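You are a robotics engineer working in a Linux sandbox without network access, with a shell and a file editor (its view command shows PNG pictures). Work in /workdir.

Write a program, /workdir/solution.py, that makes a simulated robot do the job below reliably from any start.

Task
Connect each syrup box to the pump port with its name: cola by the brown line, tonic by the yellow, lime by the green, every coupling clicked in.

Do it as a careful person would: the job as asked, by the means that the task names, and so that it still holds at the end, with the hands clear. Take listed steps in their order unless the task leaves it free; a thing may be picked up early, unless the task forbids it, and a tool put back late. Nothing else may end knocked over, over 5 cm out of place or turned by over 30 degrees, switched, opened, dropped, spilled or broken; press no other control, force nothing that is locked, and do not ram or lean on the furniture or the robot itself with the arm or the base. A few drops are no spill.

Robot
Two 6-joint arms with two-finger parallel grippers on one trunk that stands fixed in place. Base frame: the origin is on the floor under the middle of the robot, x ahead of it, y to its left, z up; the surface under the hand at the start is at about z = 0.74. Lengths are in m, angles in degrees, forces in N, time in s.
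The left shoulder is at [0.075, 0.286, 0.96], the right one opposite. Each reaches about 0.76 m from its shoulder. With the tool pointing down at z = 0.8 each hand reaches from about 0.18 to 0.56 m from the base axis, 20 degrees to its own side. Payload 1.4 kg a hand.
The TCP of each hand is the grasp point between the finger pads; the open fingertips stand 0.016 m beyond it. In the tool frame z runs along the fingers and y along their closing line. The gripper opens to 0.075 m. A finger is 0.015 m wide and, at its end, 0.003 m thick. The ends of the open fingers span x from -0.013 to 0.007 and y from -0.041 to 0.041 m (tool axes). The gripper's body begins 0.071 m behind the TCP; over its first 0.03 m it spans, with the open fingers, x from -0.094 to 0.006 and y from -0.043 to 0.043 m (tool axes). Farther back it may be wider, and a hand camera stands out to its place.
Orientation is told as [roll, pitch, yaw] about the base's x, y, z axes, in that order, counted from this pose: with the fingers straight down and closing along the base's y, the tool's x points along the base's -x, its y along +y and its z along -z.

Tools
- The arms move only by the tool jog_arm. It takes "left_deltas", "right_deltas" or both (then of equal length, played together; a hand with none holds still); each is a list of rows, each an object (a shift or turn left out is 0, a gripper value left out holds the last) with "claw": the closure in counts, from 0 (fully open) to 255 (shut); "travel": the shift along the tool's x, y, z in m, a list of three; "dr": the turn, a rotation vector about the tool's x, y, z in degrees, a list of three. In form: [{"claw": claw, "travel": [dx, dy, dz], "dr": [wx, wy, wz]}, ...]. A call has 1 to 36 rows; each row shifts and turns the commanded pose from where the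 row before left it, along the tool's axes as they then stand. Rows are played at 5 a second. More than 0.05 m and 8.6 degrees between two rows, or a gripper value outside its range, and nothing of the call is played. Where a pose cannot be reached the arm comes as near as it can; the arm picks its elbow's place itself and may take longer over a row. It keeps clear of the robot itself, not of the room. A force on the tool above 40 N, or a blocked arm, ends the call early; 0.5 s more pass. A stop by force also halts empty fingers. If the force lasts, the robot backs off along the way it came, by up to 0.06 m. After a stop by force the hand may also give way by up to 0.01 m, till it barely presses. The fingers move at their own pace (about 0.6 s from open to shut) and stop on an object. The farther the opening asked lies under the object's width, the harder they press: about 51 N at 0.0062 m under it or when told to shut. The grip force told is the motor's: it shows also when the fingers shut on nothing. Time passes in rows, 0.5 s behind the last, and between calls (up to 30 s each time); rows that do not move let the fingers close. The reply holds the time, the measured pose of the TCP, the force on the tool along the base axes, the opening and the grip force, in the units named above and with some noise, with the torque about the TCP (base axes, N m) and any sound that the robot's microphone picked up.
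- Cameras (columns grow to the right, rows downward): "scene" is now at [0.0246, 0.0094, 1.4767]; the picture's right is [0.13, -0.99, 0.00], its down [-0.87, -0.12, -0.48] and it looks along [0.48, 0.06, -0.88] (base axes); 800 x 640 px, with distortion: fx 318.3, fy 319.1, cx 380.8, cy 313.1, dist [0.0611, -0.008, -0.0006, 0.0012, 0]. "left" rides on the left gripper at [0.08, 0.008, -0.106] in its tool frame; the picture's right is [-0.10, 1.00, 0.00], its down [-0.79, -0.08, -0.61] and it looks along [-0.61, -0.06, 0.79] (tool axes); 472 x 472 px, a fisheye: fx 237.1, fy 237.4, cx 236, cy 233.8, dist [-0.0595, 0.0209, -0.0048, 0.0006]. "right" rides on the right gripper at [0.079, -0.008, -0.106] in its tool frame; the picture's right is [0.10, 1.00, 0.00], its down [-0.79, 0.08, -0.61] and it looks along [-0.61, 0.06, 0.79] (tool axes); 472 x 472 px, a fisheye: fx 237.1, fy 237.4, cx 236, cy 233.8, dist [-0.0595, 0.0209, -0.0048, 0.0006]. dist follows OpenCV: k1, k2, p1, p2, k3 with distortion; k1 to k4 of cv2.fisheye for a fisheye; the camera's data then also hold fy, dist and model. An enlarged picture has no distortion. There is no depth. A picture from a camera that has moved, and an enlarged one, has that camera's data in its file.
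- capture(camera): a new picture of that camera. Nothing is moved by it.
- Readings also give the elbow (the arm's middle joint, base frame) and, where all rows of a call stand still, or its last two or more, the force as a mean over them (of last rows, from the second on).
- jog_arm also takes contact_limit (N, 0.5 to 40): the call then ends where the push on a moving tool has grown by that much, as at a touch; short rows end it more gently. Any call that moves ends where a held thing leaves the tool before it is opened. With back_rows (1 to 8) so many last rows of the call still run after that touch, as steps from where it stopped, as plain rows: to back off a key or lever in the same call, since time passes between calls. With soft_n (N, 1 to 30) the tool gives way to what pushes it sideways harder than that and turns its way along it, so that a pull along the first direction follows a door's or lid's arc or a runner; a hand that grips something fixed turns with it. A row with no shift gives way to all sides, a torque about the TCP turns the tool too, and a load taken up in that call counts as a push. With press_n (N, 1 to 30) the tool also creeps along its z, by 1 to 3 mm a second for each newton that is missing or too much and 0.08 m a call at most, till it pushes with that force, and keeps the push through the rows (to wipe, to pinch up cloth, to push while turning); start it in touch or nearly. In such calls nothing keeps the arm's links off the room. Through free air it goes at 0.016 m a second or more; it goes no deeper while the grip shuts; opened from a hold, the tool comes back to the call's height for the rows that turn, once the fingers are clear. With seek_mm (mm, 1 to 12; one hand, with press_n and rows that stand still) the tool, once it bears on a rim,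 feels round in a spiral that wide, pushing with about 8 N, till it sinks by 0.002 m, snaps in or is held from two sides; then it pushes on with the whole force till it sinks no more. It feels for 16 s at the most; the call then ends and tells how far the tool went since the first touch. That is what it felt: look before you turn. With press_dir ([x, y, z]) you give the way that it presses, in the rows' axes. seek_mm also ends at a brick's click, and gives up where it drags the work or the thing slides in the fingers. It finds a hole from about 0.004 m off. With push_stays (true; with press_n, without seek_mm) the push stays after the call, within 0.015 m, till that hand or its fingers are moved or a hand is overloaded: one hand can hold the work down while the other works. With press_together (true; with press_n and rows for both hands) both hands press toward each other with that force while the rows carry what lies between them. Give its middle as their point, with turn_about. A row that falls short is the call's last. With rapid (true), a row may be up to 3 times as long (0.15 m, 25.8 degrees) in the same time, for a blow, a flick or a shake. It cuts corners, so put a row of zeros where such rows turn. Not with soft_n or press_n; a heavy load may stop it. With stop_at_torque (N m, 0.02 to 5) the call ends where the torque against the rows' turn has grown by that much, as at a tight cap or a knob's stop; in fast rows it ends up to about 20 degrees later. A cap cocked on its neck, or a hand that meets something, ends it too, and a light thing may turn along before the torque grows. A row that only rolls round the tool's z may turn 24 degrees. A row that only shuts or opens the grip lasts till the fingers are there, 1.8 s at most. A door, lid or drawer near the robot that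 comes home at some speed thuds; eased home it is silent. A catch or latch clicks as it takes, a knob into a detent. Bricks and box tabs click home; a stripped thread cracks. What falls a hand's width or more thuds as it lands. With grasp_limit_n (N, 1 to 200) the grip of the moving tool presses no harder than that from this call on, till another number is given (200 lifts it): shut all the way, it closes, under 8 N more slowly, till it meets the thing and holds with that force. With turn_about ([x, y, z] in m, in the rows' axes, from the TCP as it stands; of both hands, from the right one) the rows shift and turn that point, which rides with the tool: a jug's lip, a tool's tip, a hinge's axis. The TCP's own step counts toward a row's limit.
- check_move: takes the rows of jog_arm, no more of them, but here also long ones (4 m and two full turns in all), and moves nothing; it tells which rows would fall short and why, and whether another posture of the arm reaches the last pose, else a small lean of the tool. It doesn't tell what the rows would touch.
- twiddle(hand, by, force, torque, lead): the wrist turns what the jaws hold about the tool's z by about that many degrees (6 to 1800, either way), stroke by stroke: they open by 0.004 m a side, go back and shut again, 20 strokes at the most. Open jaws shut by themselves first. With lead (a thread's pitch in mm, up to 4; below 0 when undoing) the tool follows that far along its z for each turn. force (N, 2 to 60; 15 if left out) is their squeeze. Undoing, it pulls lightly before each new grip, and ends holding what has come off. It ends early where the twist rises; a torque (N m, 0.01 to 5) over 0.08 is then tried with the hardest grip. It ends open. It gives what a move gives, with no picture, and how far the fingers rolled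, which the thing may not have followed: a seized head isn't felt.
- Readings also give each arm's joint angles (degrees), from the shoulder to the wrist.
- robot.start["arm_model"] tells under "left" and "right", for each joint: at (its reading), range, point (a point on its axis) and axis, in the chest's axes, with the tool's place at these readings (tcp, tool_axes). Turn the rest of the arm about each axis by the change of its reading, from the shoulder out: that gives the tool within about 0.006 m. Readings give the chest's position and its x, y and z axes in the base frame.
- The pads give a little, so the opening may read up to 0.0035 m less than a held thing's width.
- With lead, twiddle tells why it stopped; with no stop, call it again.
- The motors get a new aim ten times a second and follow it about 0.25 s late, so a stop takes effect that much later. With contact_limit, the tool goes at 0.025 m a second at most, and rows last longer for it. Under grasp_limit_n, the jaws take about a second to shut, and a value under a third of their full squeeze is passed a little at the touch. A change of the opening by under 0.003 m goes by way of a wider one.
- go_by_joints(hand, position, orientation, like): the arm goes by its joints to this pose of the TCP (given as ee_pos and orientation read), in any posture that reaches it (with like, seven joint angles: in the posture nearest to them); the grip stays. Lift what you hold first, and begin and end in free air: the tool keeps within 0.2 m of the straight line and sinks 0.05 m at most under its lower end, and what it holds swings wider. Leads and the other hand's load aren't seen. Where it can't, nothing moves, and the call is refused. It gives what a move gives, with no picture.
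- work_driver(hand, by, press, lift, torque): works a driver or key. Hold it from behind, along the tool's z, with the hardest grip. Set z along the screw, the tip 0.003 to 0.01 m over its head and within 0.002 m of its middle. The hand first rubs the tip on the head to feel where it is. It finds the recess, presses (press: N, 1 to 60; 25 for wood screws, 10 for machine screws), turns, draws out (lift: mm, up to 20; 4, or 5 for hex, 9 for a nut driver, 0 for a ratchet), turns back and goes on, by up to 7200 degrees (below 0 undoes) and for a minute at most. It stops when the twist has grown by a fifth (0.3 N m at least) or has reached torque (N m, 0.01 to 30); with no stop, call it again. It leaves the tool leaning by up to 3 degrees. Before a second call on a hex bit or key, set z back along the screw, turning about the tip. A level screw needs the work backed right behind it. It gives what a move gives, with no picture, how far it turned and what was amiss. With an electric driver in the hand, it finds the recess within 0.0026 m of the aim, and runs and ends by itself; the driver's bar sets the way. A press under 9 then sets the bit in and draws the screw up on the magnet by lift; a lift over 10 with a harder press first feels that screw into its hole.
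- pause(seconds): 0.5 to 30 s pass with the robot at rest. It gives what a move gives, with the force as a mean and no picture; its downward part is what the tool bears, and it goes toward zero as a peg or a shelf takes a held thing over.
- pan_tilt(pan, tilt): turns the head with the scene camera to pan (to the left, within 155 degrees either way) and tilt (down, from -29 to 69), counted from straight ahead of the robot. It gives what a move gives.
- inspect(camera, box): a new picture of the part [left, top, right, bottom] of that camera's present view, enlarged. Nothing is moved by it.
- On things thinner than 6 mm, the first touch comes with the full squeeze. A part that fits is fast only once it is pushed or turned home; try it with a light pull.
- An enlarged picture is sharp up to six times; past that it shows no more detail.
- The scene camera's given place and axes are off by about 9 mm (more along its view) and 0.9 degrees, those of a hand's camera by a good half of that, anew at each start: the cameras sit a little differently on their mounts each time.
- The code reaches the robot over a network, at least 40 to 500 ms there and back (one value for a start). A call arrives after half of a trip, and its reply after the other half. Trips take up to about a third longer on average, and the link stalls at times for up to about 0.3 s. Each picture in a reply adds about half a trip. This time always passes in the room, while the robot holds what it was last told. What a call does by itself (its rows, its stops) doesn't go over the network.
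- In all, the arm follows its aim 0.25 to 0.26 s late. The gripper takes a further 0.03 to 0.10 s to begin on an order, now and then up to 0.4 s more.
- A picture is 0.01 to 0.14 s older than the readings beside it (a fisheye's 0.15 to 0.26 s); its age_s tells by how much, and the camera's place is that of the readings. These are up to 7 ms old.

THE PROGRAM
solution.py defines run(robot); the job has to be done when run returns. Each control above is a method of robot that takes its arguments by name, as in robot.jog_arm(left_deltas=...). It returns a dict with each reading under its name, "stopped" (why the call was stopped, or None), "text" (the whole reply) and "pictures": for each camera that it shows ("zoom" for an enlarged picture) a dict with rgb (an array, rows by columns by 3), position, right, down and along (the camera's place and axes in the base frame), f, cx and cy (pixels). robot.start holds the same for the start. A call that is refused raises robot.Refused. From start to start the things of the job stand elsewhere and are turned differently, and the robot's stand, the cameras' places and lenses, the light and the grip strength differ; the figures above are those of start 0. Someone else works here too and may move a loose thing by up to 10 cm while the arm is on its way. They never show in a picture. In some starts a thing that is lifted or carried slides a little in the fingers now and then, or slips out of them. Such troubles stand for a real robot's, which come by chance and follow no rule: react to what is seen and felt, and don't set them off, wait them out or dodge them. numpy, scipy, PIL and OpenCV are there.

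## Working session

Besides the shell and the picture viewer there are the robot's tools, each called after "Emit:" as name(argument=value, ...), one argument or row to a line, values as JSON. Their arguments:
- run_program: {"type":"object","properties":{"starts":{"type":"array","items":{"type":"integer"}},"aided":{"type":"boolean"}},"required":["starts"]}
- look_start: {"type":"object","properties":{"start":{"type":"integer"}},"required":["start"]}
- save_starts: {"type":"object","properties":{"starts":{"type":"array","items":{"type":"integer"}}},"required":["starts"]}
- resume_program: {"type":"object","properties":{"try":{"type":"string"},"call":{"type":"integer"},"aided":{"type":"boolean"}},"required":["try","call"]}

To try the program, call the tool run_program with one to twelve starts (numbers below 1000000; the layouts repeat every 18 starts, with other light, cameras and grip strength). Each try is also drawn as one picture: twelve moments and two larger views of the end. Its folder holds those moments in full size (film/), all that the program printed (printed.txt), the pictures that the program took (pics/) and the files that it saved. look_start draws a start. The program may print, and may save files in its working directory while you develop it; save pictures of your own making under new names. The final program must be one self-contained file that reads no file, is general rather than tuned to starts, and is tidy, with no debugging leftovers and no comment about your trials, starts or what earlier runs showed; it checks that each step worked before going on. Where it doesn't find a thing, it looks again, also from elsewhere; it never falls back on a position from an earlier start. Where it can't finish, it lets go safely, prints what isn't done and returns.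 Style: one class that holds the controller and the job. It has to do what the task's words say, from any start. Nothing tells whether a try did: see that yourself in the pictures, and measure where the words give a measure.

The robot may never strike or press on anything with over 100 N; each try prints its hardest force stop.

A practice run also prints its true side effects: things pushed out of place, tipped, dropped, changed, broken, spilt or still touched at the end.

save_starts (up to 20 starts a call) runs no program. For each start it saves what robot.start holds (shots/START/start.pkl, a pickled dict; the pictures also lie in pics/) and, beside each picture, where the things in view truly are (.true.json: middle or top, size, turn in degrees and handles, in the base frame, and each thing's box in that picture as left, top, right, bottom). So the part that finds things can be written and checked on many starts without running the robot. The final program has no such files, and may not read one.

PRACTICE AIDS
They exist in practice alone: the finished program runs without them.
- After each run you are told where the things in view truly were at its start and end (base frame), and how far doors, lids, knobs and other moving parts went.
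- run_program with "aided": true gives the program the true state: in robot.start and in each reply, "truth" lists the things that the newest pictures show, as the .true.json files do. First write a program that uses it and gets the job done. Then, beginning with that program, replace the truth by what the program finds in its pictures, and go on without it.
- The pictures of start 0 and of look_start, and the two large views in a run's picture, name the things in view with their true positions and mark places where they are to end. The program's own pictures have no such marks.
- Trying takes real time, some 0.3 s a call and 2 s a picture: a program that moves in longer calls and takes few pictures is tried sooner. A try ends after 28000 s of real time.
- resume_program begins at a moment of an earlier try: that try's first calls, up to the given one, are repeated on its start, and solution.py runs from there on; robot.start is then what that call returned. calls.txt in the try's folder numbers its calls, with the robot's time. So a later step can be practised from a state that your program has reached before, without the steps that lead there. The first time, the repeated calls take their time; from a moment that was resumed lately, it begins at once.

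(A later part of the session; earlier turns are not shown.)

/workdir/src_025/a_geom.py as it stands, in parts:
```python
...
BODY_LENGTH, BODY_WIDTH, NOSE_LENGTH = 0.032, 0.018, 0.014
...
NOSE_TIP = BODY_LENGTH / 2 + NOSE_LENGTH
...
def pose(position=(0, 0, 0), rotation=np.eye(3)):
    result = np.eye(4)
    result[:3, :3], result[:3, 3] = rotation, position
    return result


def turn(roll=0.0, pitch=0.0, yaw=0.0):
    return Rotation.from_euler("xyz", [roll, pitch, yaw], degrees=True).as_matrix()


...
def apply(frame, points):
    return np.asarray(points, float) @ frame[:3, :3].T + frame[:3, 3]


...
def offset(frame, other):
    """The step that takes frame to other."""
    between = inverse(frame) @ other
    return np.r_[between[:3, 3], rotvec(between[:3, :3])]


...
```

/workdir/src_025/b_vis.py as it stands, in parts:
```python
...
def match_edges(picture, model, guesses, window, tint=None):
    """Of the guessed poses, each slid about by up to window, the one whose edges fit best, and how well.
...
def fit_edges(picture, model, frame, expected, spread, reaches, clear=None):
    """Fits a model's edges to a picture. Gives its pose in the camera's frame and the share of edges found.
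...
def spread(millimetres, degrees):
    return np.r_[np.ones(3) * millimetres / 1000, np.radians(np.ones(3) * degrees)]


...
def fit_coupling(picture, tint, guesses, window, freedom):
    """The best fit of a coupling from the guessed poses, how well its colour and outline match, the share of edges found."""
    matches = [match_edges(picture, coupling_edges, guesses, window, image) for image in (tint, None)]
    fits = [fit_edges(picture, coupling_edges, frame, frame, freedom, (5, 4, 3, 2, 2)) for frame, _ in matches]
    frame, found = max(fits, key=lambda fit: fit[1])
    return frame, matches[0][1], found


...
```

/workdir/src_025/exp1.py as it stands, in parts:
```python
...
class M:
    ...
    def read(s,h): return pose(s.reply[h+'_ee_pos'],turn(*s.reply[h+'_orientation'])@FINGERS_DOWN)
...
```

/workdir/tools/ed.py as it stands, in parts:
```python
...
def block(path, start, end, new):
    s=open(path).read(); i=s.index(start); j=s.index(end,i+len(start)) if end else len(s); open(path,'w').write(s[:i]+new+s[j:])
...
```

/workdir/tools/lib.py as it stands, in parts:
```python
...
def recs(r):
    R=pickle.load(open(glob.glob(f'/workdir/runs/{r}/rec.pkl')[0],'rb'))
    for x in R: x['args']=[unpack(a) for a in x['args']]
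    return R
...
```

```bash
cd /workdir && sed -n 18,45p runs/025_start204/log.txt | cut -c1-150; cat src/b_vis.py
```

```text
    reach err [-0.1 -0.3 -0.5] miss [-0.  -0.1  0.1 -0.2 -0.1 -0.3] lag [-0.1 -0.1 -0.  -0.1 -0.1 -0.4] t 42.7
  #10 find_station (array([ 4.5, 13.4,  4.5,  1.1,  1.2,  1.4]), array([0.72, 0.89], dtype=float32)) 1.3s
    reach err [ 0.5 -2.1  0. ] miss [ 0.2 -0.   0.2 -0.4  0.   0.3] lag [-0.  -0.1  0.1 -0.3 -0.1 -0.2] t 46.9
  #11 find_held_coupling (0.004, array([-1. ,  0. ,  1.1,  2.1, -1.6,  0.6]), array([0.55, 0.85])) 0.5s
  #12 find_hole (False, array([ 6.2, -2.7, -2. ]), array([0.78, 1.  ], dtype=float32)) 0.0s
    corner [-7.6 -0.2 -5.5] nose [-36.9   0.9   0.8] True
    reach err [ 0.2 -0.5  1. ] miss [ 0.   0.4 -0.5  0.6 -0.   0.4] lag [-0.   0.1 -0.2 -0.  -0.1  0. ] t 50.1
  #13 find_held_coupling (0.004, array([-0.5, -0.1, -0.2,  0. ,  0.2, -0.2]), array([0.57, 0.85])) 0.5s
  #14 find_hole (True, array([-0.1, -0.7,  0.3]), array([0.7, 1. ], dtype=float32)) 0.0s
    corner [-7.1 -0.1 -5.3] nose [-16.1   0.1  -2.3] True
    reach err [-0.5 -0.8 -0.2] miss [ 0.   0.2 -0.4  0.3 -0.   0. ] lag [ 0.   0.2 -0.4  0.1 -0.1  0. ] t 52.8
  #15 find_held_coupling (0.004, array([-0.8,  0.2, -1.2, -0.5,  5.2,  0.5]), array([0.53, 0.66])) 0.6s
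  #16 find_hole (True, array([-0.4,  0. , -0.1]), array([0.31, 0.93], dtype=float32)) 0.1s
    corner [-5.9 -0.2 -4.6] nose [-7.4 -0.3 -3.6] False
    reach err [-0.8 -0.5 -0.6] miss [-0.1 -0.2  0.4 -0.7 -0.2 -0.2] lag [-0.   0.1 -0.2 -0.2 -0.2  0. ] t 55.7
  #17 find_held_coupling (0.004, array([ 1. , -0.4,  2.1,  0.5, -5.2, -0.6]), array([0.53, 0.82])) 0.5s
  #18 find_hole (True, array([-0. , -3.9,  7.1]), array([0.37, 0.1 ], dtype=float32)) 0.0s
    corner [-7.4  0.1 -6.1] nose [-4.  -1.5  4.6] False
    reach err [ 0.1 -0.6 -0.6] miss [ 0.1  0.  -0.2  0.2 -0.  -0.3] lag [ 0.   0.1 -0.3 -0.1 -0.2 -0.1] t 58.5
  #19 find_held_coupling (0.004, array([-1.4,  0.7, -1.6, -0.7,  5.8,  0.7]), array([0.53, 0.64])) 0.7s
  #20 find_hole (True, array([ 0. , -0.4,  1. ]), array([0.27, 0.35], dtype=float32)) 0.0s
    corner [-5.6 -0.4 -5.1] nose [-5.4  0.3 -4.7] False
    reach err [-6.5 -2.4 -5.7] miss [-0.  -0.4 -0.2 -1.   0.7  0.2] lag [ 0.   0.1 -0.3 -0.1 -0.2 -0.1] t 61.7
    bear 8 tip [ 1.4 -5.2 -5.7] [-0.5  1.3 -0.3] F [-6. -1. -1.]
  #21 find_held_coupling (0.004, array([ 0.5, -0.4,  1.4,  0.8, -5.8, -0.6]), array([0.53, 0.84])) 0.7s
  #22 find_hole (True, array([ 0.1, -0.7,  2.6]), array([0.65, 1.  ], dtype=float32)) 0.0s
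    corner [-6.7 -0.2 -5.9] nose [ 1.7 -5.1 -3.8] True
    reach err [-1.2 -1.6 -2. ] miss [ 0.  -0.3  0.1 -0.4 -0.1  0. ] lag [ 0.  -0.  -0.3 -0.3 -0.3 -0.1] t 69.2
# ---------------------------------------------------------------- picture processing

def log_image(rgb, blur=1.0):
    return np.log(cv2.GaussianBlur(rgb.astype(np.float32), (0, 0), blur) + 10)


def sample(image, pixels):
    """Bilinear values at an array of pixels of shape (rows, columns, 2)."""
    return cv2.remap(image, np.float32(pixels), None, cv2.INTER_LINEAR, borderMode=cv2.BORDER_REPLICATE)


def peaks(score, size, least):
    return np.nonzero((score == ndimage.maximum_filter(score, size)) & (score > least))


def tints(rgb, blur=1.0, table=True):
    """For each line colour, how strongly each pixel has it, from 0 (like the wood where table is set) to 1."""
    logs = log_image(rgb, blur)
    hues = logs[..., :2] - logs[..., 1:]
    wood = ((hues > [-0.03, 0.13]) & (hues < [0.35, 0.55])).all(axis=2) & table

    def against(part):
        light, enough = logs[part, 0], part.sum() > 200 + 0.1 * wood.sum()
        usual = np.median(hues[part][light >= np.percentile(light, 60)], axis=0) if enough else WOOD_HUES
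        return cv2.split(hues - np.float32(usual))

    red, yellow = against(wood)
    shade_red, shade_yellow = against(wood & (cv2.dilate(rgb.max(axis=2), np.ones((5, 5))) < 242))
    return {"green": np.clip(np.minimum((-red - 0.12) / 0.33, (yellow + 0.13) / 0.2), 0, 1),
            "brown": np.clip((shade_red - 0.5 * np.maximum(shade_yellow - 0.05, 0) - 0.04) / 0.22, 0, 1),
            "yellow": np.clip(np.minimum((yellow - np.abs(red) - 0.08) / 0.35, (red + 0.25) / 0.1), 0, 1)}


def covered(picture, points):
    """Marks the pixels inside the convex outline of points given in the camera's frame."""
    hull = cv2.convexHull(np.int32(np.clip(project(picture, points), -9999, 9999)))
    return cv2.fillConvexPoly(np.zeros(picture["rgb"].shape[:2], np.uint8), hull, 1) > 0


def edge_maps(rgb, blur, bins=8):
    """The strength, from 0 to 1, of edges across each of several directions."""
    down, right = np.gradient(log_image(rgb, blur) - log_image(rgb, 3 * blur), axis=(0, 1))
    maps = []
    for angle in np.arange(bins) * np.pi / bins:
        across = np.linalg.norm(right * np.cos(angle) + down * np.sin(angle), axis=2)
        along = np.linalg.norm(down * np.cos(angle) - right * np.sin(angle), axis=2)
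        strength = np.maximum(across - along, 0).astype(np.float32) * blur
        maps.append(strength / (strength + 0.06))
    return maps


def direction_bins(normals, maps):
    return np.rint(np.arctan2(normals[:, 1], normals[:, 0]) * len(maps) / np.pi).astype(int) % len(maps)


def pixel_normals(picture, frame, points, tangents):
    """Pixels of a model's edge points, and the directions across the edges there."""
    pixels = project(picture, apply(frame, points))
    along = project(picture, apply(frame, points + 1e-4 * tangents)) - pixels
    along /= np.maximum(np.linalg.norm(along, axis=1, keepdims=True), 1e-12)
    return pixels, np.c_[along[:, 1], -along[:, 0]]


def shifted_views(image, pixels, reach, stride):
    """For each pixel, the image's values over a square grid of shifts."""
    shifts = np.arange(-reach, reach + 1, stride)
    columns = np.clip(np.rint(pixels[:, :1]).astype(int) + shifts, 0, image.shape[1] - 1)
    rows = np.clip(np.rint(pixels[:, 1:]).astype(int) + shifts, 0, image.shape[0] - 1)
    return image[rows[:, :, None], columns[:, None, :]]


def slid(picture, frame, shift):
    """The frame moved at its depth so that its picture shifts by so many pixels."""
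    return pose(np.r_[np.asarray(shift) * frame[2, 3] / picture["f"], 0]) @ frame


def deeper(frame, distance):
    """The frame moved away from the camera along its line of sight."""
    return pose(distance * frame[:3, 3] / np.linalg.norm(frame[:3, 3])) @ frame


def around_outline(pixels, distance):
    """Pixels spread over the convex outline of the given ones, and pixels at a distance outside it."""
    hull = cv2.convexHull(np.float32(pixels))[:, 0]
    hull, middle = np.r_[hull, hull[:1]], (hull.min(axis=0) + hull.max(axis=0)) / 2
    lengths = np.r_[0, np.cumsum(np.linalg.norm(np.diff(hull, axis=0), axis=1))]
    spokes = np.transpose([np.interp(np.arange(20) * lengths[-1] / 20, lengths, values) for values in hull.T]) - middle
    outward = spokes / np.linalg.norm(spokes, axis=1, keepdims=True)
    return middle + np.r_[0.8 * spokes, 0.4 * spokes[::2]], middle + spokes + distance * outward


def match_edges(picture, model, guesses, window, tint=None):
    """Of the guessed poses, each slid about by up to window, the one whose edges fit best, and how well.

    With tint, a pose counts for more where that image is bright inside the model's outline and dark around it.
    """
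    scale = picture["f"] / guesses[0][2, 3]
    reach, stride = int(window * scale), max(1, int(round(0.0005 * scale)))
    maps = edge_maps(picture["rgb"], max(1.2, 0.0003 * scale))
    edges = model(inverse(guesses[0])[:3, 3])
    best = (guesses[0], -1.0)
    for guess in guesses:
        pixels, normals = pixel_normals(picture, guess, *edges)
        bins = direction_bins(normals, maps)
        score = sum(shifted_views(maps[k], pixels[bins == k], reach, stride).sum(axis=0) for k in set(bins)) / len(bins)
        if tint is not None:
            inside, outside = (shifted_views(tint, part, reach, stride).mean(axis=0) for part in around_outline(pixels, 0.003 * scale))
            score = np.sqrt(score * (0.05 + 0.95 * np.maximum(inside - outside, 0)))
        row, column = np.unravel_index(score.argmax(), score.shape)
        if score[row, column] > best[1]:
            best = (slid(picture, guess, stride * np.array([column, row]) - reach), score[row, column])
    return best


def nearest_edges(image, pixels, normals, reach):
    """How far along each normal the best edge lies, and its strength."""
    steps = np.arange(-reach - 1, reach + 1.1, 0.5)
    lines = pixels[:, None] + steps[:, None] * normals[:, None]
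    along = normals[:, None, ::-1] * [1, -1]
    profiles = np.mean([sample(image, lines + side * along) for side in (-1.5, 0, 1.5)], axis=0)
    strength = np.linalg.norm(profiles[:, 2:] - profiles[:, :-2], axis=2)
    peaks = (strength[:, 1:-1] >= strength[:, :-2]) & (strength[:, 1:-1] >= strength[:, 2:])
    merit = peaks * np.sqrt(strength[:, 1:-1]) * np.exp(-0.5 * (steps[2:-2] / reach) ** 2)
    best, index = merit.argmax(axis=1), np.arange(len(pixels))
    before, peak, after = (strength[index, best + k] for k in range(3))
    fine = 0.25 * (before - after) / np.minimum(before - 2 * peak + after, -1e-9)
    height, width = image.shape[:2]
    inside = ((pixels > 3) & (pixels < [width - 4, height - 4])).all(axis=1) & peaks.any(axis=1)
    return steps[best + 2] + np.clip(fine, -0.5, 0.5), np.where(inside, peak, 0)


def fit_edges(picture, model, frame, expected, spread, reaches, clear=None):
    """Fits a model's edges to a picture. Gives its pose in the camera's frame and the share of edges found.

    model(eye) lists the edge points and tangents that show from eye; spread tells how far each of the six
    coordinates may stray from the expected pose; clear marks the pixels that nothing else hides.
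    """
    image = np.sqrt(cv2.GaussianBlur(picture["rgb"].astype(np.float32), (0, 0), 0.8))
    for reach in reaches:
        points, tangents = model(inverse(frame)[:3, 3])
        if clear is not None:
            shown = cv2.remap(clear, np.float32([project(picture, apply(frame, points))]), None, cv2.INTER_NEAREST)[0] > 0
            points, tangents = points[shown], tangents[shown]
        if len(points) < 8:
            return frame, 0.0
        pixels, normals = pixel_normals(picture, frame, points, tangents)
        distance, strength = nearest_edges(image, pixels, normals, reach)
        targets, trust = pixels + distance[:, None] * normals, np.clip((strength - 0.05) / 0.25, 0, 1)

        def misses(step):
            return np.sum((project(picture, apply(nudged(frame, step), points)) - targets) * normals, axis=1)

        slopes = np.transpose([(misses(1e-6 * unit) + distance) / 1e-6 for unit in np.eye(6)])
        step, drift = np.zeros(6), offset(expected, frame)
        for _ in range(6):
            weights = 0.3 * trust / (1 + ((slopes @ step - distance) / (0.3 * reach)) ** 2)
            step = np.linalg.solve(slopes.T @ (slopes * weights[:, None]) + np.diag(spread ** -2.0),
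                                   slopes.T @ (weights * distance) - drift / spread ** 2)
        found = np.mean(trust * (np.abs(misses(step)) < 1.2))
        frame = nudged(frame, step)
    return frame, found


def spread(millimetres, degrees):
    return np.r_[np.ones(3) * millimetres / 1000, np.radians(np.ones(3) * degrees)]


def along_segment(start, end, count):
    fractions = (np.arange(count)[:, None] + 0.75) / (count + 0.5)
    span = np.subtract(end, start)
    return start + fractions * span, np.tile(span / np.linalg.norm(span), (count, 1))


def joined(edges):
    points, tangents = zip(*edges)
    return np.vstack(points), np.vstack(tangents)


# ---------------------------------------------------------------- the coupling, seen from a hand

def coupling_edges(eye):
    """The edges of the bevelled eight-sided body that show from eye."""
    half, radius = BODY_LENGTH / 2, BODY_WIDTH / 2
    profile = np.array([(-half, 0), (-half, radius - REAR_BEVEL), (REAR_BEVEL - half, radius),
                        (half - FRONT_BEVEL, radius), (half, radius - FRONT_BEVEL), (half, 0)])

    def vertex(ring, side):
        angle, reach = (side - 0.5) * np.pi / 4, profile[ring, 1] / np.cos(np.pi / 8)
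        return np.array([profile[ring, 0], reach * np.sin(angle), reach * np.cos(angle)])

    def shows(band, side):
        (run, rise), angle = profile[band + 1] - profile[band], side * np.pi / 4
        return (eye - vertex(band, side)) @ [-rise, run * np.sin(angle), run * np.cos(angle)] > 0

    edges = []
    for side in range(8):
        if shows(2, side) or shows(2, side - 1):
            edges.append(along_segment(vertex(2, side), vertex(3, side), 8))
        for ring in range(1, 5):
            if side != 4 and (shows(ring - 1, side) or shows(ring, side)):
                edges.append(along_segment(vertex(ring, side), vertex(ring, side + 1), 5))
    return joined(edges)


def fit_coupling(picture, tint, guesses, window, freedom):
    """The best fit of a coupling from the guessed poses, how well its colour and outline match, the share of edges found."""
    matches = [match_edges(picture, coupling_edges, guesses, window, image) for image in (tint, None)]
    fits = [fit_edges(picture, coupling_edges, frame, frame, freedom, (5, 4, 3, 2, 2)) for frame, _ in matches]
    frame, found = max(fits, key=lambda fit: fit[1])
    return frame, matches[0][1], found


def find_lying_coupling(picture, colour, expected, window):
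    """The pose, in the camera's frame, of a coupling on the table near the expected one, and how sure that is."""
    def guesses(yaws, depths):
        return [deeper(expected @ pose(rotation=turn(yaw=yaw)), depth) for yaw in yaws for depth in depths]

    tint = tints(picture["rgb"], 1.5)[colour]
    if window > 0.01:
        expected, _ = match_edges(picture, coupling_edges, guesses((0, -9, 9, -18, 18), (0, -0.015, 0.015, -0.03, 0.03, 0.045)), window, tint)
    return fit_coupling(picture, tint, guesses((0, -5, 5), (0, -0.006, 0.006)), 0.008, spread(10, [3, 3, 6]))


def find_held_coupling(picture, colour, expected, window):
    """The pose, in the camera's frame, of a coupling between the fingers, and how sure that is."""
    turns = itertools.product([0], range(-9, 10, 3)) if window < 0.008 else itertools.product((0, -8, 8), range(-28, 29, 4))
    guesses = [deeper(expected @ pose(rotation=turn(roll, pitch)), depth) for roll, pitch in turns for depth in (0, -0.8 * window, 0.8 * window)]
    return fit_coupling(picture, tints(picture["rgb"], 1.5)[colour], guesses, window, spread(5, [4, 4, 2]))


# ---------------------------------------------------------------- the fingers, seen from their hand

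def finger_edges(width):
    """The outline of both fingertips in the tool's frame."""
    edges = []
    for side in (1, -1):
        (tip, tip_front, tip_outer), (knee, knee_front, knee_outer) = finger_sections(width, side)[:2]
        edges += [along_segment(tip, tip_outer, 6), along_segment(tip, tip_front, 6),
                  along_segment(tip_front, knee_front, 10), along_segment(tip_outer, (tip_outer + 2 * knee_outer) / 3, 10)]
    return joined(edges)


def find_fingers(picture, expected, width):
    """The pose of the tool in its camera's frame, and the share of the fingers' outline found."""
    guesses = [deeper(expected, depth) for depth in np.arange(-0.012, 0.0121, 0.002)]
    frame, score = match_edges(picture, lambda eye: finger_edges(width), guesses, 0.014)
    frame, found = fit_edges(picture, lambda eye: finger_edges(width), frame, frame, spread(5, 0.3), (4, 3, 2, 2))
    return frame, score, found


def finger_sections(width, side):
    """For each cut across a finger: its inner back corner, inner front corner and outer back corner."""
    return np.array([[(FINGER_CORNER[0], side * width / 2, z), (front, side * width / 2, z),
                      (FINGER_CORNER[0], side * (width / 2 + thickness), z)] for z, front, thickness in FINGER_CUTS])


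def clear_of_hand(picture, tool, width, held=None):
    """Marks the pixels that neither the gripper nor the coupling in it hides; poses are in the camera's frame."""
    parts = [apply(tool, list(itertools.product((0.007, -0.09), (-0.045, 0.045), (-0.06, -0.075))))]
    for side in (1, -1):
        sections = finger_sections(width, side)
        parts += [apply(tool, sections[k:k + 2].reshape(-1, 3)) for k in range(len(sections) - 1)]
    if held is not None:
        ring = np.array([(0, np.cos(angle), np.sin(angle)) for angle in (np.arange(8) + 0.5) * np.pi / 4])
        for back, front, radius in ((-0.05, 0, 0.006), (-BODY_LENGTH / 2, BODY_LENGTH / 2, 0.0098), (0, NOSE_TIP, 0.0047)):
            parts.append(apply(held, np.r_[radius * ring + [back, 0, 0], radius * ring + [front, 0, 0]]))
    hidden, size = np.any([covered(picture, part) for part in parts], axis=0), int(0.012 * picture["f"]) + 1
    hidden = cv2.dilate(np.uint8(hidden), cv2.getStructuringElement(cv2.MORPH_ELLIPSE, (size, size)))
    return np.pad(1 - hidden[1:-1, 1:-1], 1)


# ---------------------------------------------------------------- ports

def face_view(picture, frame, image, half_size, pitch):
    """The image as it would look head-on in the plane x = 0 of a frame, with the y and z of each pixel."""
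    y, z = np.meshgrid(*(np.arange(half, -half, -pitch) for half in half_size))
    pixels = project(picture, apply(frame, np.c_[np.zeros(y.size), y.ravel(), z.ravel()])).reshape(*y.shape, 2)
    return cv2.remap(image, np.float32(pixels), None, cv2.INTER_LINEAR), y, z


def hole_scores(picture, frame, half_size, clear=None, least=0.6):
    """How much each place in a frame's plane x = 0 looks like a dark hole in a white block, with its y and z.

    A place counts for less where clear marks a smaller share of it than least.
    """
    pitch = 0.0008
    whiteness = log_image(picture["rgb"])[..., 2]
    shown = np.ones_like(whiteness) if clear is None else clear.astype(np.float32)
    view, y, z = face_view(picture, frame, np.dstack([shown, shown * whiteness, shown * whiteness ** 2]), half_size, pitch)
    radius = np.hypot(*np.mgrid[-14:15, -14:15]) * pitch
    parts = []
    for area in (radius < 0.7 * HOLE_RADIUS, (radius > 1.3 * HOLE_RADIUS) & (radius < 0.011)):
        share, first, second = cv2.split(cv2.filter2D(view, -1, np.float32(area) / area.sum(), borderType=cv2.BORDER_CONSTANT))
        mean = first / np.maximum(share, 1e-6)
        parts.append((share, mean, np.sqrt(np.maximum(second / np.maximum(share, 1e-6) - mean ** 2, 0))))
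    (hole_share, hole, hole_noise), (ring_share, ring, ring_noise) = parts
    score = (ring - hole) / (np.abs(ring - hole) + 2 * hole_noise + 2 * ring_noise + 0.2)
    return score * np.clip(hole_share / least, 0, 1) * np.clip(ring_share / (0.75 * least), 0, 1), y, z


def hole_edges(centre=0.0, count=72):
    angles = np.arange(count) * 2 * np.pi / count
    sine, cosine, zero = np.sin(angles), np.cos(angles), np.zeros(count)
    return np.c_[zero, centre + HOLE_RADIUS * cosine, HOLE_RADIUS * sine], np.c_[zero, -sine, cosine]


def find_hole(picture, expected, clear, known):
    """The pose, in the camera's frame, of a port near the expected one, and how sure that is.

    Where its place is well known already, a small part of the hole will do.
    """
    window, least, depth = (0.008, 0.3, 1.5) if known else (0.018, 0.5, 15)
    scores, y, z = hole_scores(picture, expected, (window + 0.012, window + 0.012), clear, least)
    best = np.argmax(scores * (np.hypot(y, z) < window))
    frame = expected @ pose([0, y.flat[best], z.flat[best]])
    frame, found = fit_edges(picture, lambda eye: hole_edges(), frame, frame, spread([depth, 15, 15], 0.1), (8, 5, 3, 2, 2), clear)
    return frame, scores.flat[best], found


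def row_turn(picture, frame, corners, rolls, yaws, clear=True):
    """The turn of a frame that lays its y along the long straight edges of what lies between the corners."""
    down, right = np.gradient(log_image(picture["rgb"])[..., 1])
    strength, region = np.abs(down), covered(picture, apply(frame, corners))
    above, below = np.roll(strength, 1, axis=0), np.roll(strength, -1, axis=0)
    rows, columns = np.nonzero(region & clear & (strength > np.maximum(1.5 * np.abs(right), 0.02)) & (strength > np.maximum(above, below)))
    above, strength, below, side = above[rows, columns], strength[rows, columns], below[rows, columns], down[rows, columns] > 0
    lines = rays(picture, np.c_[columns, rows + 0.5 * (above - below) / (above - 2 * strength + below)]) @ frame[:3, :3]

    def sharpness(rotation):
        ahead, _, up = (lines @ rotation).T
        bins = np.int32(3 * picture["f"] * (np.arctan2(up, ahead) + 2.5 + 3.5 * side))
        return np.sum(ndimage.gaussian_filter1d(np.bincount(bins, strength / (strength + 0.05), 1), 2.0) ** 2)

    return pose(rotation=max((turn(roll, 0, yaw) for roll in rolls for yaw in yaws), key=sharpness))


def station_edges(kind, places, free):
    """The edges of a row of ports at places along y, some of them free, and of the wall behind them."""
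    body, block, edges = BODIES[kind], BLOCK_WIDTH / 2, [hole_edges(y, 16) for y in free]
    for y in places:
        edges.append(along_segment((0.001, y - 0.01, -block), (0.001, y + 0.01, -block), 8))
        edges += [along_segment((0.001, side, -0.01), (0.001, side, 0.01), 8) for side in (y - block, y + block)]
        edges += [along_segment((BLOCK_DEPTH, y - half, z), (BLOCK_DEPTH, y + half, z), 24) for z, half in body.level_edges]
    sides = np.array([places - body.half_width, places + body.half_width])
    for side in sides.flat if kind == "box" else (sides.min(), sides.max()):
        edges.append(along_segment((BLOCK_DEPTH, side, -0.035), (BLOCK_DEPTH, side, 0.03), 12))
    return joined(edges)


def station_corners(kind, places):
    """The corners of a block that holds the front part of a row of ports."""
    body = BODIES[kind]
    sides = min(places) - body.half_width - 0.008, max(places) + body.half_width + 0.008
    return list(itertools.product((0.01, 0.07), sides, (-HOLE_HEIGHT - 0.002, body.top)))


def find_station(picture, kind, places, free, expected, clear):
    """The pose, in the camera's frame, of the port at place 0 in a row of ports, and how sure that is."""
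    scores, y, z = hole_scores(picture, expected, (np.abs(places).max() + 0.06, 0.045), clear)
    anchors = [(scores[at] - 2 * abs(y[at] - place), expected @ pose([0, y[at], z[at]]), pose([0, -place, 0]))
               for at in zip(*peaks(scores, 15, 0.45)) for place in free if abs(y[at] - place) < 0.11]
    if not anchors:
        return expected, 0.0, 0.0
    anchors = sorted(anchors, key=lambda anchor: -anchor[0])[:8]
    level = row_turn(picture, anchors[0][1] @ anchors[0][2], station_corners(kind, places),
                     np.arange(-7, 7.1, 0.25), range(-16, 17), clear)
    edges, maps = station_edges(kind, places, free), np.array(edge_maps(picture["rgb"], 1.8))

    def score(guess):
        pixels, normals = pixel_normals(picture, guess, *edges)
        columns, rows = np.clip(np.rint(pixels).astype(int), 0, np.subtract(clear.shape[::-1], 1)).T
        return np.mean(np.where(clear[rows, columns], maps[direction_bins(normals, maps), rows, columns], 0.15))

    guess = max((deeper(hole, depth) @ level @ pose(rotation=turn(pitch=pitch)) @ along for _, hole, along in anchors
                 for depth in np.arange(-0.04, 0.041, 0.004) for pitch in (0, -3, 3)),
                key=lambda guess: score(guess) - 0.5 * abs(offset(expected, guess)[1]))
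    frame, found = fit_edges(picture, lambda eye: edges, guess, pose(guess[:3, 3], (expected @ level)[:3, :3]),
                             spread(15, [0.4, 1.5, 0.6]), (4, 4, 3, 2, 2), clear)
    return frame, score(frame), found
```

```bash
cd /workdir && cat tools/lib.py | head -40; cat tools/ed.py; cat > tools/t31.py <<'E'
exec(open('/workdir/tools/lib.py').read())
import glob
n=0;rows=[]
for d in sorted(glob.glob('/workdir/runs/025_*')):
    r=d.split('/')[-1]
    for i,x in enumerate(recs(r)):
        if x['fn']=='find_held_coupling':
            pic,col,exp,win=x['args']; o=x['out']
            f,found=fit_edges(pic,coupling_edges,exp,exp,spread(5,[4,4,2]),(5,4,3,2,2))
            a=offset(exp,o[0]); b=offset(exp,f); n+=1
            dn=np.linalg.norm(apply(f,[NOSE_TIP,0,0])-apply(o[0],[NOSE_TIP,0,0]))*1e3
            rows.append((dn,found-o[2]))
            if dn>2: print(r,i,'old',np.round(a*[1e3,1e3,1e3,57,57,57],1),round(o[2],2),'new',np.round(b*[1e3,1e3,1e3,57,57,57],1),round(found,2),'dn %.1f'%dn)
print(n)
E
python3 tools/t31.py | cut -c1-200
```

```text
import pickle,glob,sys,time
def load_src(ns):
    for f in sorted(glob.glob('/workdir/src/[a-d]_*.py')): exec(compile(open(f).read(),f,'exec'),ns)
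load_src(globals())
np.set_printoptions(precision=4,suppress=True,linewidth=200)
def draw(pic,frame,pts,im=None,col=(255,0,255),S=1):
    if im is None: im=cv2.resize(pic['rgb'][:,:,::-1],None,fx=S,fy=S,interpolation=cv2.INTER_CUBIC)
    for p in project(pic,apply(frame,pts)): cv2.circle(im,tuple(int(v) for v in np.rint(((p+.5)*S-.5)*16)),12,col,-1,cv2.LINE_AA,4)
    return im
def grid(ims,cols,out='/workdir/v/a.png',H=None):
    if H: ims=[cv2.resize(i,(i.shape[1]*H//i.shape[0],H),interpolation=cv2.INTER_AREA) for i in ims]
    h=max(i.shape[0] for i in ims);w=max(i.shape[1] for i in ims)
    ims=[np.pad(i,((0,h-i.shape[0]),(0,w-i.shape[1]),(0,0))) for i in ims]
    while len(ims)%cols: ims.append(ims[0]*0)
    cv2.imwrite(out,np.vstack([np.hstack(ims[r:r+cols]) for r in range(0,len(ims),cols)]))
def label(im,t): cv2.putText(im,t,(3,16),0,.55,(255,255,0),1,cv2.LINE_AA); return im
def ang(f): return Rotation.from_matrix(f[:3,:3]).as_euler('xyz',degrees=True).round(1)
def rec(r): return pickle.load(open(glob.glob(f'/workdir/runs/{r}/rec.pkl')[0],'rb'))
def unpack(a):
    return {**a,'rgb':cv2.imdecode(a['rgb'],1)} if isinstance(a,dict) and a.get('packed') else a
def recs(r):
    R=pickle.load(open(glob.glob(f'/workdir/runs/{r}/rec.pkl')[0],'rb'))
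    for x in R: x['args']=[unpack(a) for a in x['args']]
    return R
def topdown(pic,pitch=.002):
    v=top_view(pic,pose([.38,.04,.745]),pic['rgb'][:,:,::-1].copy(),(.26,.46),pitch)[0]
    for x in (.2,.3,.4,.5): cv2.line(v,(0,int((.64-x)/pitch)),(8,int((.64-x)/pitch)),(255,0,255))
    return v
def sub(path, old, new, count=1):
    s=open(path).read(); assert old in s, ('missing', old[:80]); open(path,'w').write(s.replace(old,new) if count==0 else s.replace(old,new,count))
def block(path, start, end, new):
    s=open(path).read(); i=s.index(start); j=s.index(end,i+len(start)) if end else len(s); open(path,'w').write(s[:i]+new+s[j:])
A,B,C,D,E=('/workdir/src/'+f for f in('a_geom.py','b_vis.py','c_scene.py','d_job.py','e_dev.py'))
025_start202 11 old [-0.1  0.6 -0.5 -1.7  5.2  0.8] 0.72 new [-4.3  0.   2.2 -1.1  0.7  0.7] 0.42 dn 6.4
025_start202 15 old [-0.1  0.2 -1.6  0.2  4.3  0.6] 0.64 new [-0.7 -0.1 -0.1 -0.1  0.2 -0. ] 0.8 dn 3.7
025_start202 27 old [ 0.3  0.3  1.9  1.1 -1.  -0.4] 0.79 new [ 0.4  0.3 -0.6 -0.1  0.2 -0.7] 0.37 dn 3.1
025_start202 58 old [ 0.4 -0.8  1.2  0.8 -0.7 -1.3] 0.49 new [-1.7  0.1  0.8  0.6 -2.3  0.9] 0.42 dn 3.0
025_start202 60 old [-2.4  0.6 -0.9  0.9  3.7  0.6] 0.58 new [ 1.3  0.1 -1.4 -1.3 -0.3  0.5] 0.45 dn 4.1
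025_start202 86 old [ 0.2 -0.5  2.4 -1.1 -1.9 -0.2] 0.64 new [ 0.2 -0.2  0.1  1.7 -0.5  1.2] 0.31 dn 3.2
025_start202 88 old [-1.9  0.7 -1.1  0.2  1.4  1.1] 0.71 new [-1.   0.1  0.6  1.3 -1.9 -0.7] 0.42 dn 3.9
025_start203 11 old [ 1.7  0.5  1.8 -1.5 -0.6 -0.7] 0.82 new [-0.7  0.3  0.7 -0.6  0.2 -0.3] 0.24 dn 2.8
025_start203 90 old [-1.6  0.3 -1.3 -0.2  4.3 -1.1] 0.69 new [-1.4  0.4 -0.  -0.6 -0.  -0.5] 0.69 dn 3.6
025_start203 92 old [ 1.1 -0.2  1.4  0.1 -4.3  1.1] 0.71 new [-0.7  0.1  0.7  1.6  0.1  1.4] 0.46 dn 3.5
025_start203 94 old [-1.9  0.3 -0.3  0.1  0.3  0.1] 0.73 new [-0.1 -0.1 -0.2 -2.   2.3 -0.4] 0.36 dn 2.1
025_start204 15 old [-0.8  0.2 -1.2 -0.5  5.1  0.5] 0.66 new [-0.1  0.1  0.1  0.1  0.   0.1] 0.85 dn 4.1
025_start204 17 old [ 1.  -0.4  2.1  0.5 -5.2 -0.6] 0.82 new [ 0.2 -0.2  0.4  0.1  1.3  0.4] 0.68 dn 5.3
025_start204 19 old [-1.4  0.7 -1.6 -0.7  5.7  0.7] 0.64 new [-0.9  0.5 -0.  -0.1  0.   0. ] 0.84 dn 4.7
025_start204 21 old [ 0.5 -0.4  1.4  0.8 -5.8 -0.6] 0.84 new [ 0.1 -0.1 -0.4  0.5  0.8  0.4] 0.68 dn 5.4
025_start204 39 old [ 0.9  0.9  1.9  1.1 -1.1 -0.8] 0.83 new [ 3.9  0.6 -1.7  0.3  0.6  1.9] 0.34 dn 5.6
025_start204 41 old [-1.4 -0.8 -0.6 -0.2  0.4  0. ] 0.83 new [ 2.6  0.5 -1.6  1.5 -2.7  2.2] 0.57 dn 4.6
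025_start204 54 old [ 1.8 -1.   1.8  4.2 -0.6  0.3] 0.82 new [ 1.  -0.2 -0.7 -0.3  0.   0.4] 0.24 dn 3.0
025_start204 68 old [ 3.3 -0.1  1.3  0.  -0.1 -0.2] 0.83 new [ 2.5 -0.3 -1.3 -0.3  0.2 -1.3] 0.41 dn 3.0
025_start204 70 old [-1.5  0.3 -0.5  0.2  0.2  0.1] 0.86 new [ 2.2 -0.1 -1.6 -0.9  0.2  0.6] 0.5 dn 3.8
025_start204 82 old [ 0.1  0.6  1.8 -0.1 -1.7 -0.7] 0.78 new [ 0.8  0.3 -0.3  1.2  0.3  1.5] 0.35 dn 3.3
025_start204 98 old [ 2.7 -0.2  2.   2.7 -0.2  0.5] 0.76 new [ 3.  -0.6 -0.9  1.1  0.  -1.4] 0.42 dn 3.4
025_start206 11 old [-0.5  1.3  0.9 -0.2 -0.  -0.4] 0.87 new [ 0.3 -0.1 -0.2  0.4  2.1  0.3] 0.39 dn 2.6
025_start206 15 old [-1.1 -0.7 -0.4 -0.2  0.1 -0. ] 0.8 new [ 3.1  0.  -1.7  2.6 -1.1  0.2] 0.48 dn 4.3
025_start206 25 old [-1.   1.5  1.2 -0.8  0.7 -0.4] 0.84 new [ 3.7  0.5 -2.   0.8 -0.8  0.1] 0.31 dn 5.3
025_start206 27 old [-1.2 -0.8 -0.8 -0.2  0.5 -0.1] 0.85 new [ 0.9  0.1 -0.1  0.8 -1.6 -0.9] 0.32 dn 2.8
025_start206 54 old [ 4.2 -0.1  1.2  0.  -0.1 -0.2] 0.76 new [ 3.1 -0.4 -1.5 -0.3  0.7 -1.3] 0.4 dn 3.4
025_start206 82 old [ 2.8  0.2  0.9 -0.4 -0.1 -0.3] 0.77 new [-1.3  0.3  0.3  0.2  0.8  0.3] 0.34 dn 4.2
025_start207 30 old [-0.7 -1.2 -0.3 -0.2  0.3 -0.2] 0.82 new [-0.4 -0.1  0.7  1.8 -1.5  1.5] 0.4 dn 2.8
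025_start207 57 old [-0.1 -0.1 -0.7 -0.3  2.8 -0.4] 0.72 new [-0.2  0.1  0.2  0.   0.   0.1] 0.81 dn 2.4
025_start207 59 old [ 0.4 -0.1  0.8  0.2 -2.9  0.4] 0.82 new [ 0.7 -0.1 -0.2  0.2  0.1  0.1] 0.73 dn 2.6
025_start207 84 old [ 1.1  0.2 -1.7 -1.6  7.2 -0.5] 0.66 new [ 0.9  0.4  0.2 -2.2  1.3 -0. ] 0.87 dn 5.1
025_start207 86 old [-1.4 -0.   1.7 -0.4 -6.   0.4] 0.84 new [-1.  -0.1 -0.2 -0.9  0.2  0.1] 0.68 dn 5.2
025_start207 118 old [-1.   0.1  3.3 -2.8 -0.   0. ] 0.84 new [-0.5 -0.1  0.1 -1.5  0.1 -0.3] 0.37 dn 3.3
025_start208 11 old [ 0.5  1.2  1.6  1.5  0.3 -1. ] 0.84 new [-1.2 -0.3  0.7  1.  -0.3 -0. ] 0.31 dn 2.1
025_start208 13 old [-1.4 -1.6 -0.7 -0.3  0.4  0.1] 0.85 new [-1.1  0.1  0.8  0.1  0.5 -0.2] 0.34 dn 2.2
025_start208 41 old [ 0.9 -1.   0.9 -0.1  0.1 -0.1] 0.86 new [ 1.9 -0.1 -0.6 -0.4  0.7  0.7] 0.3 dn 2.5
025_start208 43 old [-2.   1.1 -0.7  0.   0.5 -0. ] 0.84 new [-2.7  0.1  0.8 -6.2  0.4 -0.1] 0.32 dn 2.0
025_start208 70 old [ 0.   1.   0.1 -0.2  0.5 -0.6] 0.83 new [-3.3  0.2  1.4  0.9  1.1  1.4] 0.4 dn 3.5
025_start209 63 old [-1.3 -0.9 -0.5 -0.4  3.5  0.3] 0.71 new [-0.9  0.   0.4 -1.2  0.2 -2.9] 0.45 dn 2.7
025_start209 65 old [ 0.9  0.7  1.3  0.2 -3.4  0.4] 0.87 new [ 0.4  0.5  0.2  0.1  0.6 -0.5] 0.74 dn 3.3
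025_start209 67 old [-2.6  0.3 -0.9 -0.1  0.5 -0. ] 0.81 new [-2.7  0.4  1.  -1.1 -0.   0.3] 0.38 dn 2.1
025_start209 91 old [-1.1 -0.3 -0.3  4.2  0.6  0.1] 0.76 new [-2.   0.3  0.8  1.7 -1.6  1.8] 0.56 dn 2.9
025_start210 15 old [-0.8 -0.7 -0.9 -0.2  0.2  0.2] 0.77 new [ 3.9  0.2 -2.5  3.4 -1.9  0.7] 0.53 dn 4.9
025_start210 29 old [-1.3 -0.4  1.5 -0.2 -3.3 -0.9] 0.63 new [-0.1 -0.   0.  -0.2 -0.2  0.2] 0.77 dn 3.5
025_start210 31 old [-0.6  0.3 -2.3  0.1  3.5  0.9] 0.75 new [-1.  -0.1  0.4  0.8 -0.1 -0.6] 0.4 dn 4.8
025_start210 33 old [ 2.1  0.2  1.5  0.  -0.8 -0.2] 0.8 new [ 0.9  0.  -0.2 -2.3 -0.1 -0.3] 0.31 dn 2.4
025_start210 46 old [ 0.5 -0.7  2.1  7.6  0.1  0.1] 0.82 new [ 1.4 -0.  -0.8 -1.4 -0.2  1.3] 0.25 dn 3.2
025_start210 62 old [-0.9 -0.1  0.4 -0.  -3.9  1. ] 0.83 new [-0.7 -0.1 -0.6  0.5 -0.6  0.8] 0.69 dn 2.7
025_start210 74 old [0.2 1.3 0.2 0.5 5.5 0.7] 0.5 new [ 2.4  0.2 -1.2  0.7 -0.1  1. ] 0.25 dn 3.0
025_start210 76 old [-1.4 -1.2  1.5  0.6 -5.3 -1.5] 0.77 new [ 2.  -0.4 -1.3  0.5 -0.4 -0.1] 0.51 dn 6.6
025_start211 12 old [-0.1  0.9  1.6 -0.6 -0.4 -0.1] 0.73 new [ 5.8  0.6 -1.9 -0.8 -0.9  1.6] 0.36 dn 6.8
025_start211 27 old [-0.5  1.4 -0.4  0.   5.3 -0. ] 0.71 new [ 3.6  0.7 -1.2  0.2 -2.8  1.6] 0.47 dn 5.5
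025_start211 29 old [-1.  -0.6  1.3  0.1 -4.4 -0.9] 0.86 new [-0.5 -0.3  0.1 -0.3 -1.1 -0.4] 0.79 dn 2.9
025_start211 33 old [-0.5 -0.7 -1.5 -0.4  1.5 -0. ] 0.79 new [ 1.2 -0.2 -0.6 -0.6 -1.5 -1.3] 0.35 dn 3.0
025_start211 53 old [ 0.6 -0.6  0.3 -0.2 -0.1  0.3] 0.83 new [-3.6 -0.1  1.9  2.2 -0.4 -0.2] 0.51 dn 4.6
025_start211 67 old [ 1.9 -0.8  0.7 -0.3  1.1 -0.3] 0.83 new [-3.2  0.   1.7 -0.4 -0.2  0.1] 0.35 dn 5.5
025_start211 98 old [-1.3  0.3 -0.3  0.1  0.3  0.1] 0.79 new [ 3.6 -0.3 -2.2 -0.7  0.4  0.9] 0.48 dn 5.3
025_start213 11 old [ 0.9  2.7  3.   0.8 -0.5 -0.5] 0.79 new [ 1.5 -0.2 -0.2 -0.3 -0.4 -0.8] 0.3 dn 4.5
025_start213 13 old [-1.8 -1.7 -1.1 -0.5  0.6  0.2] 0.75 new [ 1.   0.3 -0.4  0.   0.3 -0.1] 0.36 dn 3.4
025_start213 27 old [ 1.5  1.3  1.4  1.1  0.1 -1.2] 0.75 new [ 0.3  0.  -0.2  0.4  0.8  0.6] 0.29 dn 2.3
025_start213 58 old [2.6 0.  1.  1.3 0.6 1. ] 0.76 new [ 2.4 -0.1 -1.   3.5  0.9  0.3] 0.38 dn 2.2
025_start213 74 old [-0.2  1.5  2.1 -0.2 -0.9  0.9] 0.85 new [-0.4 -0.1 -0.2  0.5  1.   1.5] 0.26 dn 3.4
213
```

```bash
cd /workdir && cat > /tmp/e.py <<'E'
exec(open('/workdir/tools/ed.py').read())
block(B,'def fit_coupling(','def find_lying_coupling','''def fit_coupling(picture, tint, guesses, window, freedom):
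    """The best fit of a coupling from the guessed poses, how well its colour and outline match, the share of edges found.

    Tipped a little about its rear upper edge it looks much the same from behind, so that is tried too.
    """
    def best_fit(frames):
        return max((fit_edges(picture, coupling_edges, frame, frame, freedom, (5, 4, 3, 2, 2)) for frame in frames), key=lambda fit: fit[1])

    (coloured, score), (plain, _) = (match_edges(picture, coupling_edges, guesses, window, image) for image in (tint, None))
    first, edge = best_fit([coloured, plain]), np.array([-BODY_LENGTH / 2, 0, BODY_WIDTH / 2])
    second = best_fit(first[0] @ pose(edge, turn(pitch=pitch)) @ pose(-edge) for pitch in (-5, 5))
    frame, found = second if second[1] > first[1] + 0.03 else first
    return frame, score, found


''')
E
python3 /tmp/e.py; cat > tools/t32.py <<'E'
exec(open('/workdir/tools/lib.py').read())
import glob
n=0
for d in sorted(glob.glob('/workdir/runs/'+sys.argv[1])):
    r=d.split('/')[-1]
    for i,x in enumerate(recs(r)):
        if x['fn'] in('find_held_coupling','find_lying_coupling') and x['args'][3]<.02:
            o=x['out']; exp=x['args'][2]; f,s,found=globals()[x['fn']](*x['args'])
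            a=offset(exp,o[0]); b=offset(exp,f); n+=1
            dn=np.linalg.norm(apply(f,[NOSE_TIP,0,0])-apply(o[0],[NOSE_TIP,0,0]))*1e3
            if dn>.5: print(r[9:],i,x['fn'][5:9],'old',np.round(a*[1e3,1e3,1e3,57,57,57],1),round(o[2],2),'new',np.round(b*[1e3,1e3,1e3,57,57,57],1),round(found,2),'dn %.1f'%dn,flush=True)
print(n)
E
(python3 tools/t32.py '025_start20*' > /tmp/o1 &  python3 tools/t32.py '025_start21*' > /tmp/o2; wait); cat /tmp/o1 /tmp/o2 | cut -c1-200
```

```text
202 11 held old [-0.1  0.6 -0.5 -1.7  5.2  0.8] 0.72 new [ 0.3  0.4  0.7 -2.2  0.9 -0. ] 0.84 dn 3.5
202 15 held old [-0.1  0.2 -1.6  0.2  4.3  0.6] 0.64 new [-0.6 -0.1 -0.1 -0.   0.2 -0. ] 0.81 dn 3.6
202 17 held old [ 0.9  0.3 -0.   0.2  0.7 -0. ] 0.67 new [-0.2  0.1  1.7 -0.1 -4.2 -0.7] 0.82 dn 4.6
202 58 held old [ 0.4 -0.8  1.2  0.8 -0.7 -1.3] 0.49 new [-0.2 -0.8  0.2  1.   3.3 -1.6] 0.62 dn 3.2
204 15 held old [-0.8  0.2 -1.2 -0.5  5.1  0.5] 0.66 new [-0.1  0.1  0.1  0.1  0.   0.1] 0.84 dn 4.1
204 19 held old [-1.4  0.7 -1.6 -0.7  5.7  0.7] 0.64 new [-0.6  0.6 -0.2  0.1  0.1  0.2] 0.85 dn 4.5
207 57 held old [-0.1 -0.1 -0.7 -0.3  2.8 -0.4] 0.72 new [-0.2  0.1  0.2 -0.   0.   0.1] 0.8 dn 2.4
207 84 held old [ 1.1  0.2 -1.7 -1.6  7.2 -0.5] 0.66 new [ 0.9  0.4  0.2 -2.2  1.3 -0. ] 0.87 dn 5.1
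209 63 held old [-1.3 -0.9 -0.5 -0.4  3.5  0.3] 0.71 new [-0.5 -0.8  0.3 -0.6  0.2  0.7] 0.86 dn 2.6
298
210 29 held old [-1.3 -0.4  1.5 -0.2 -3.3 -0.9] 0.63 new [-0.6 -0.2  0.3 -0.8 -0.3 -0.5] 0.67 dn 2.9
210 60 held old [ 1.3 -0.1  0.5 -0.   4.3 -0.5] 0.79 new [1.9 0.2 1.5 0.1 0.2 0.5] 0.86 dn 3.3
210 74 held old [0.2 1.3 0.2 0.5 5.5 0.7] 0.5 new [-0.3  0.8  2.1  1.4  0.2 -0.8] 0.76 dn 4.9
211 27 held old [-0.5  1.4 -0.4  0.   5.3 -0. ] 0.71 new [-0.3  1.1  0.9  0.3  0.7 -1. ] 0.83 dn 3.8
128
```

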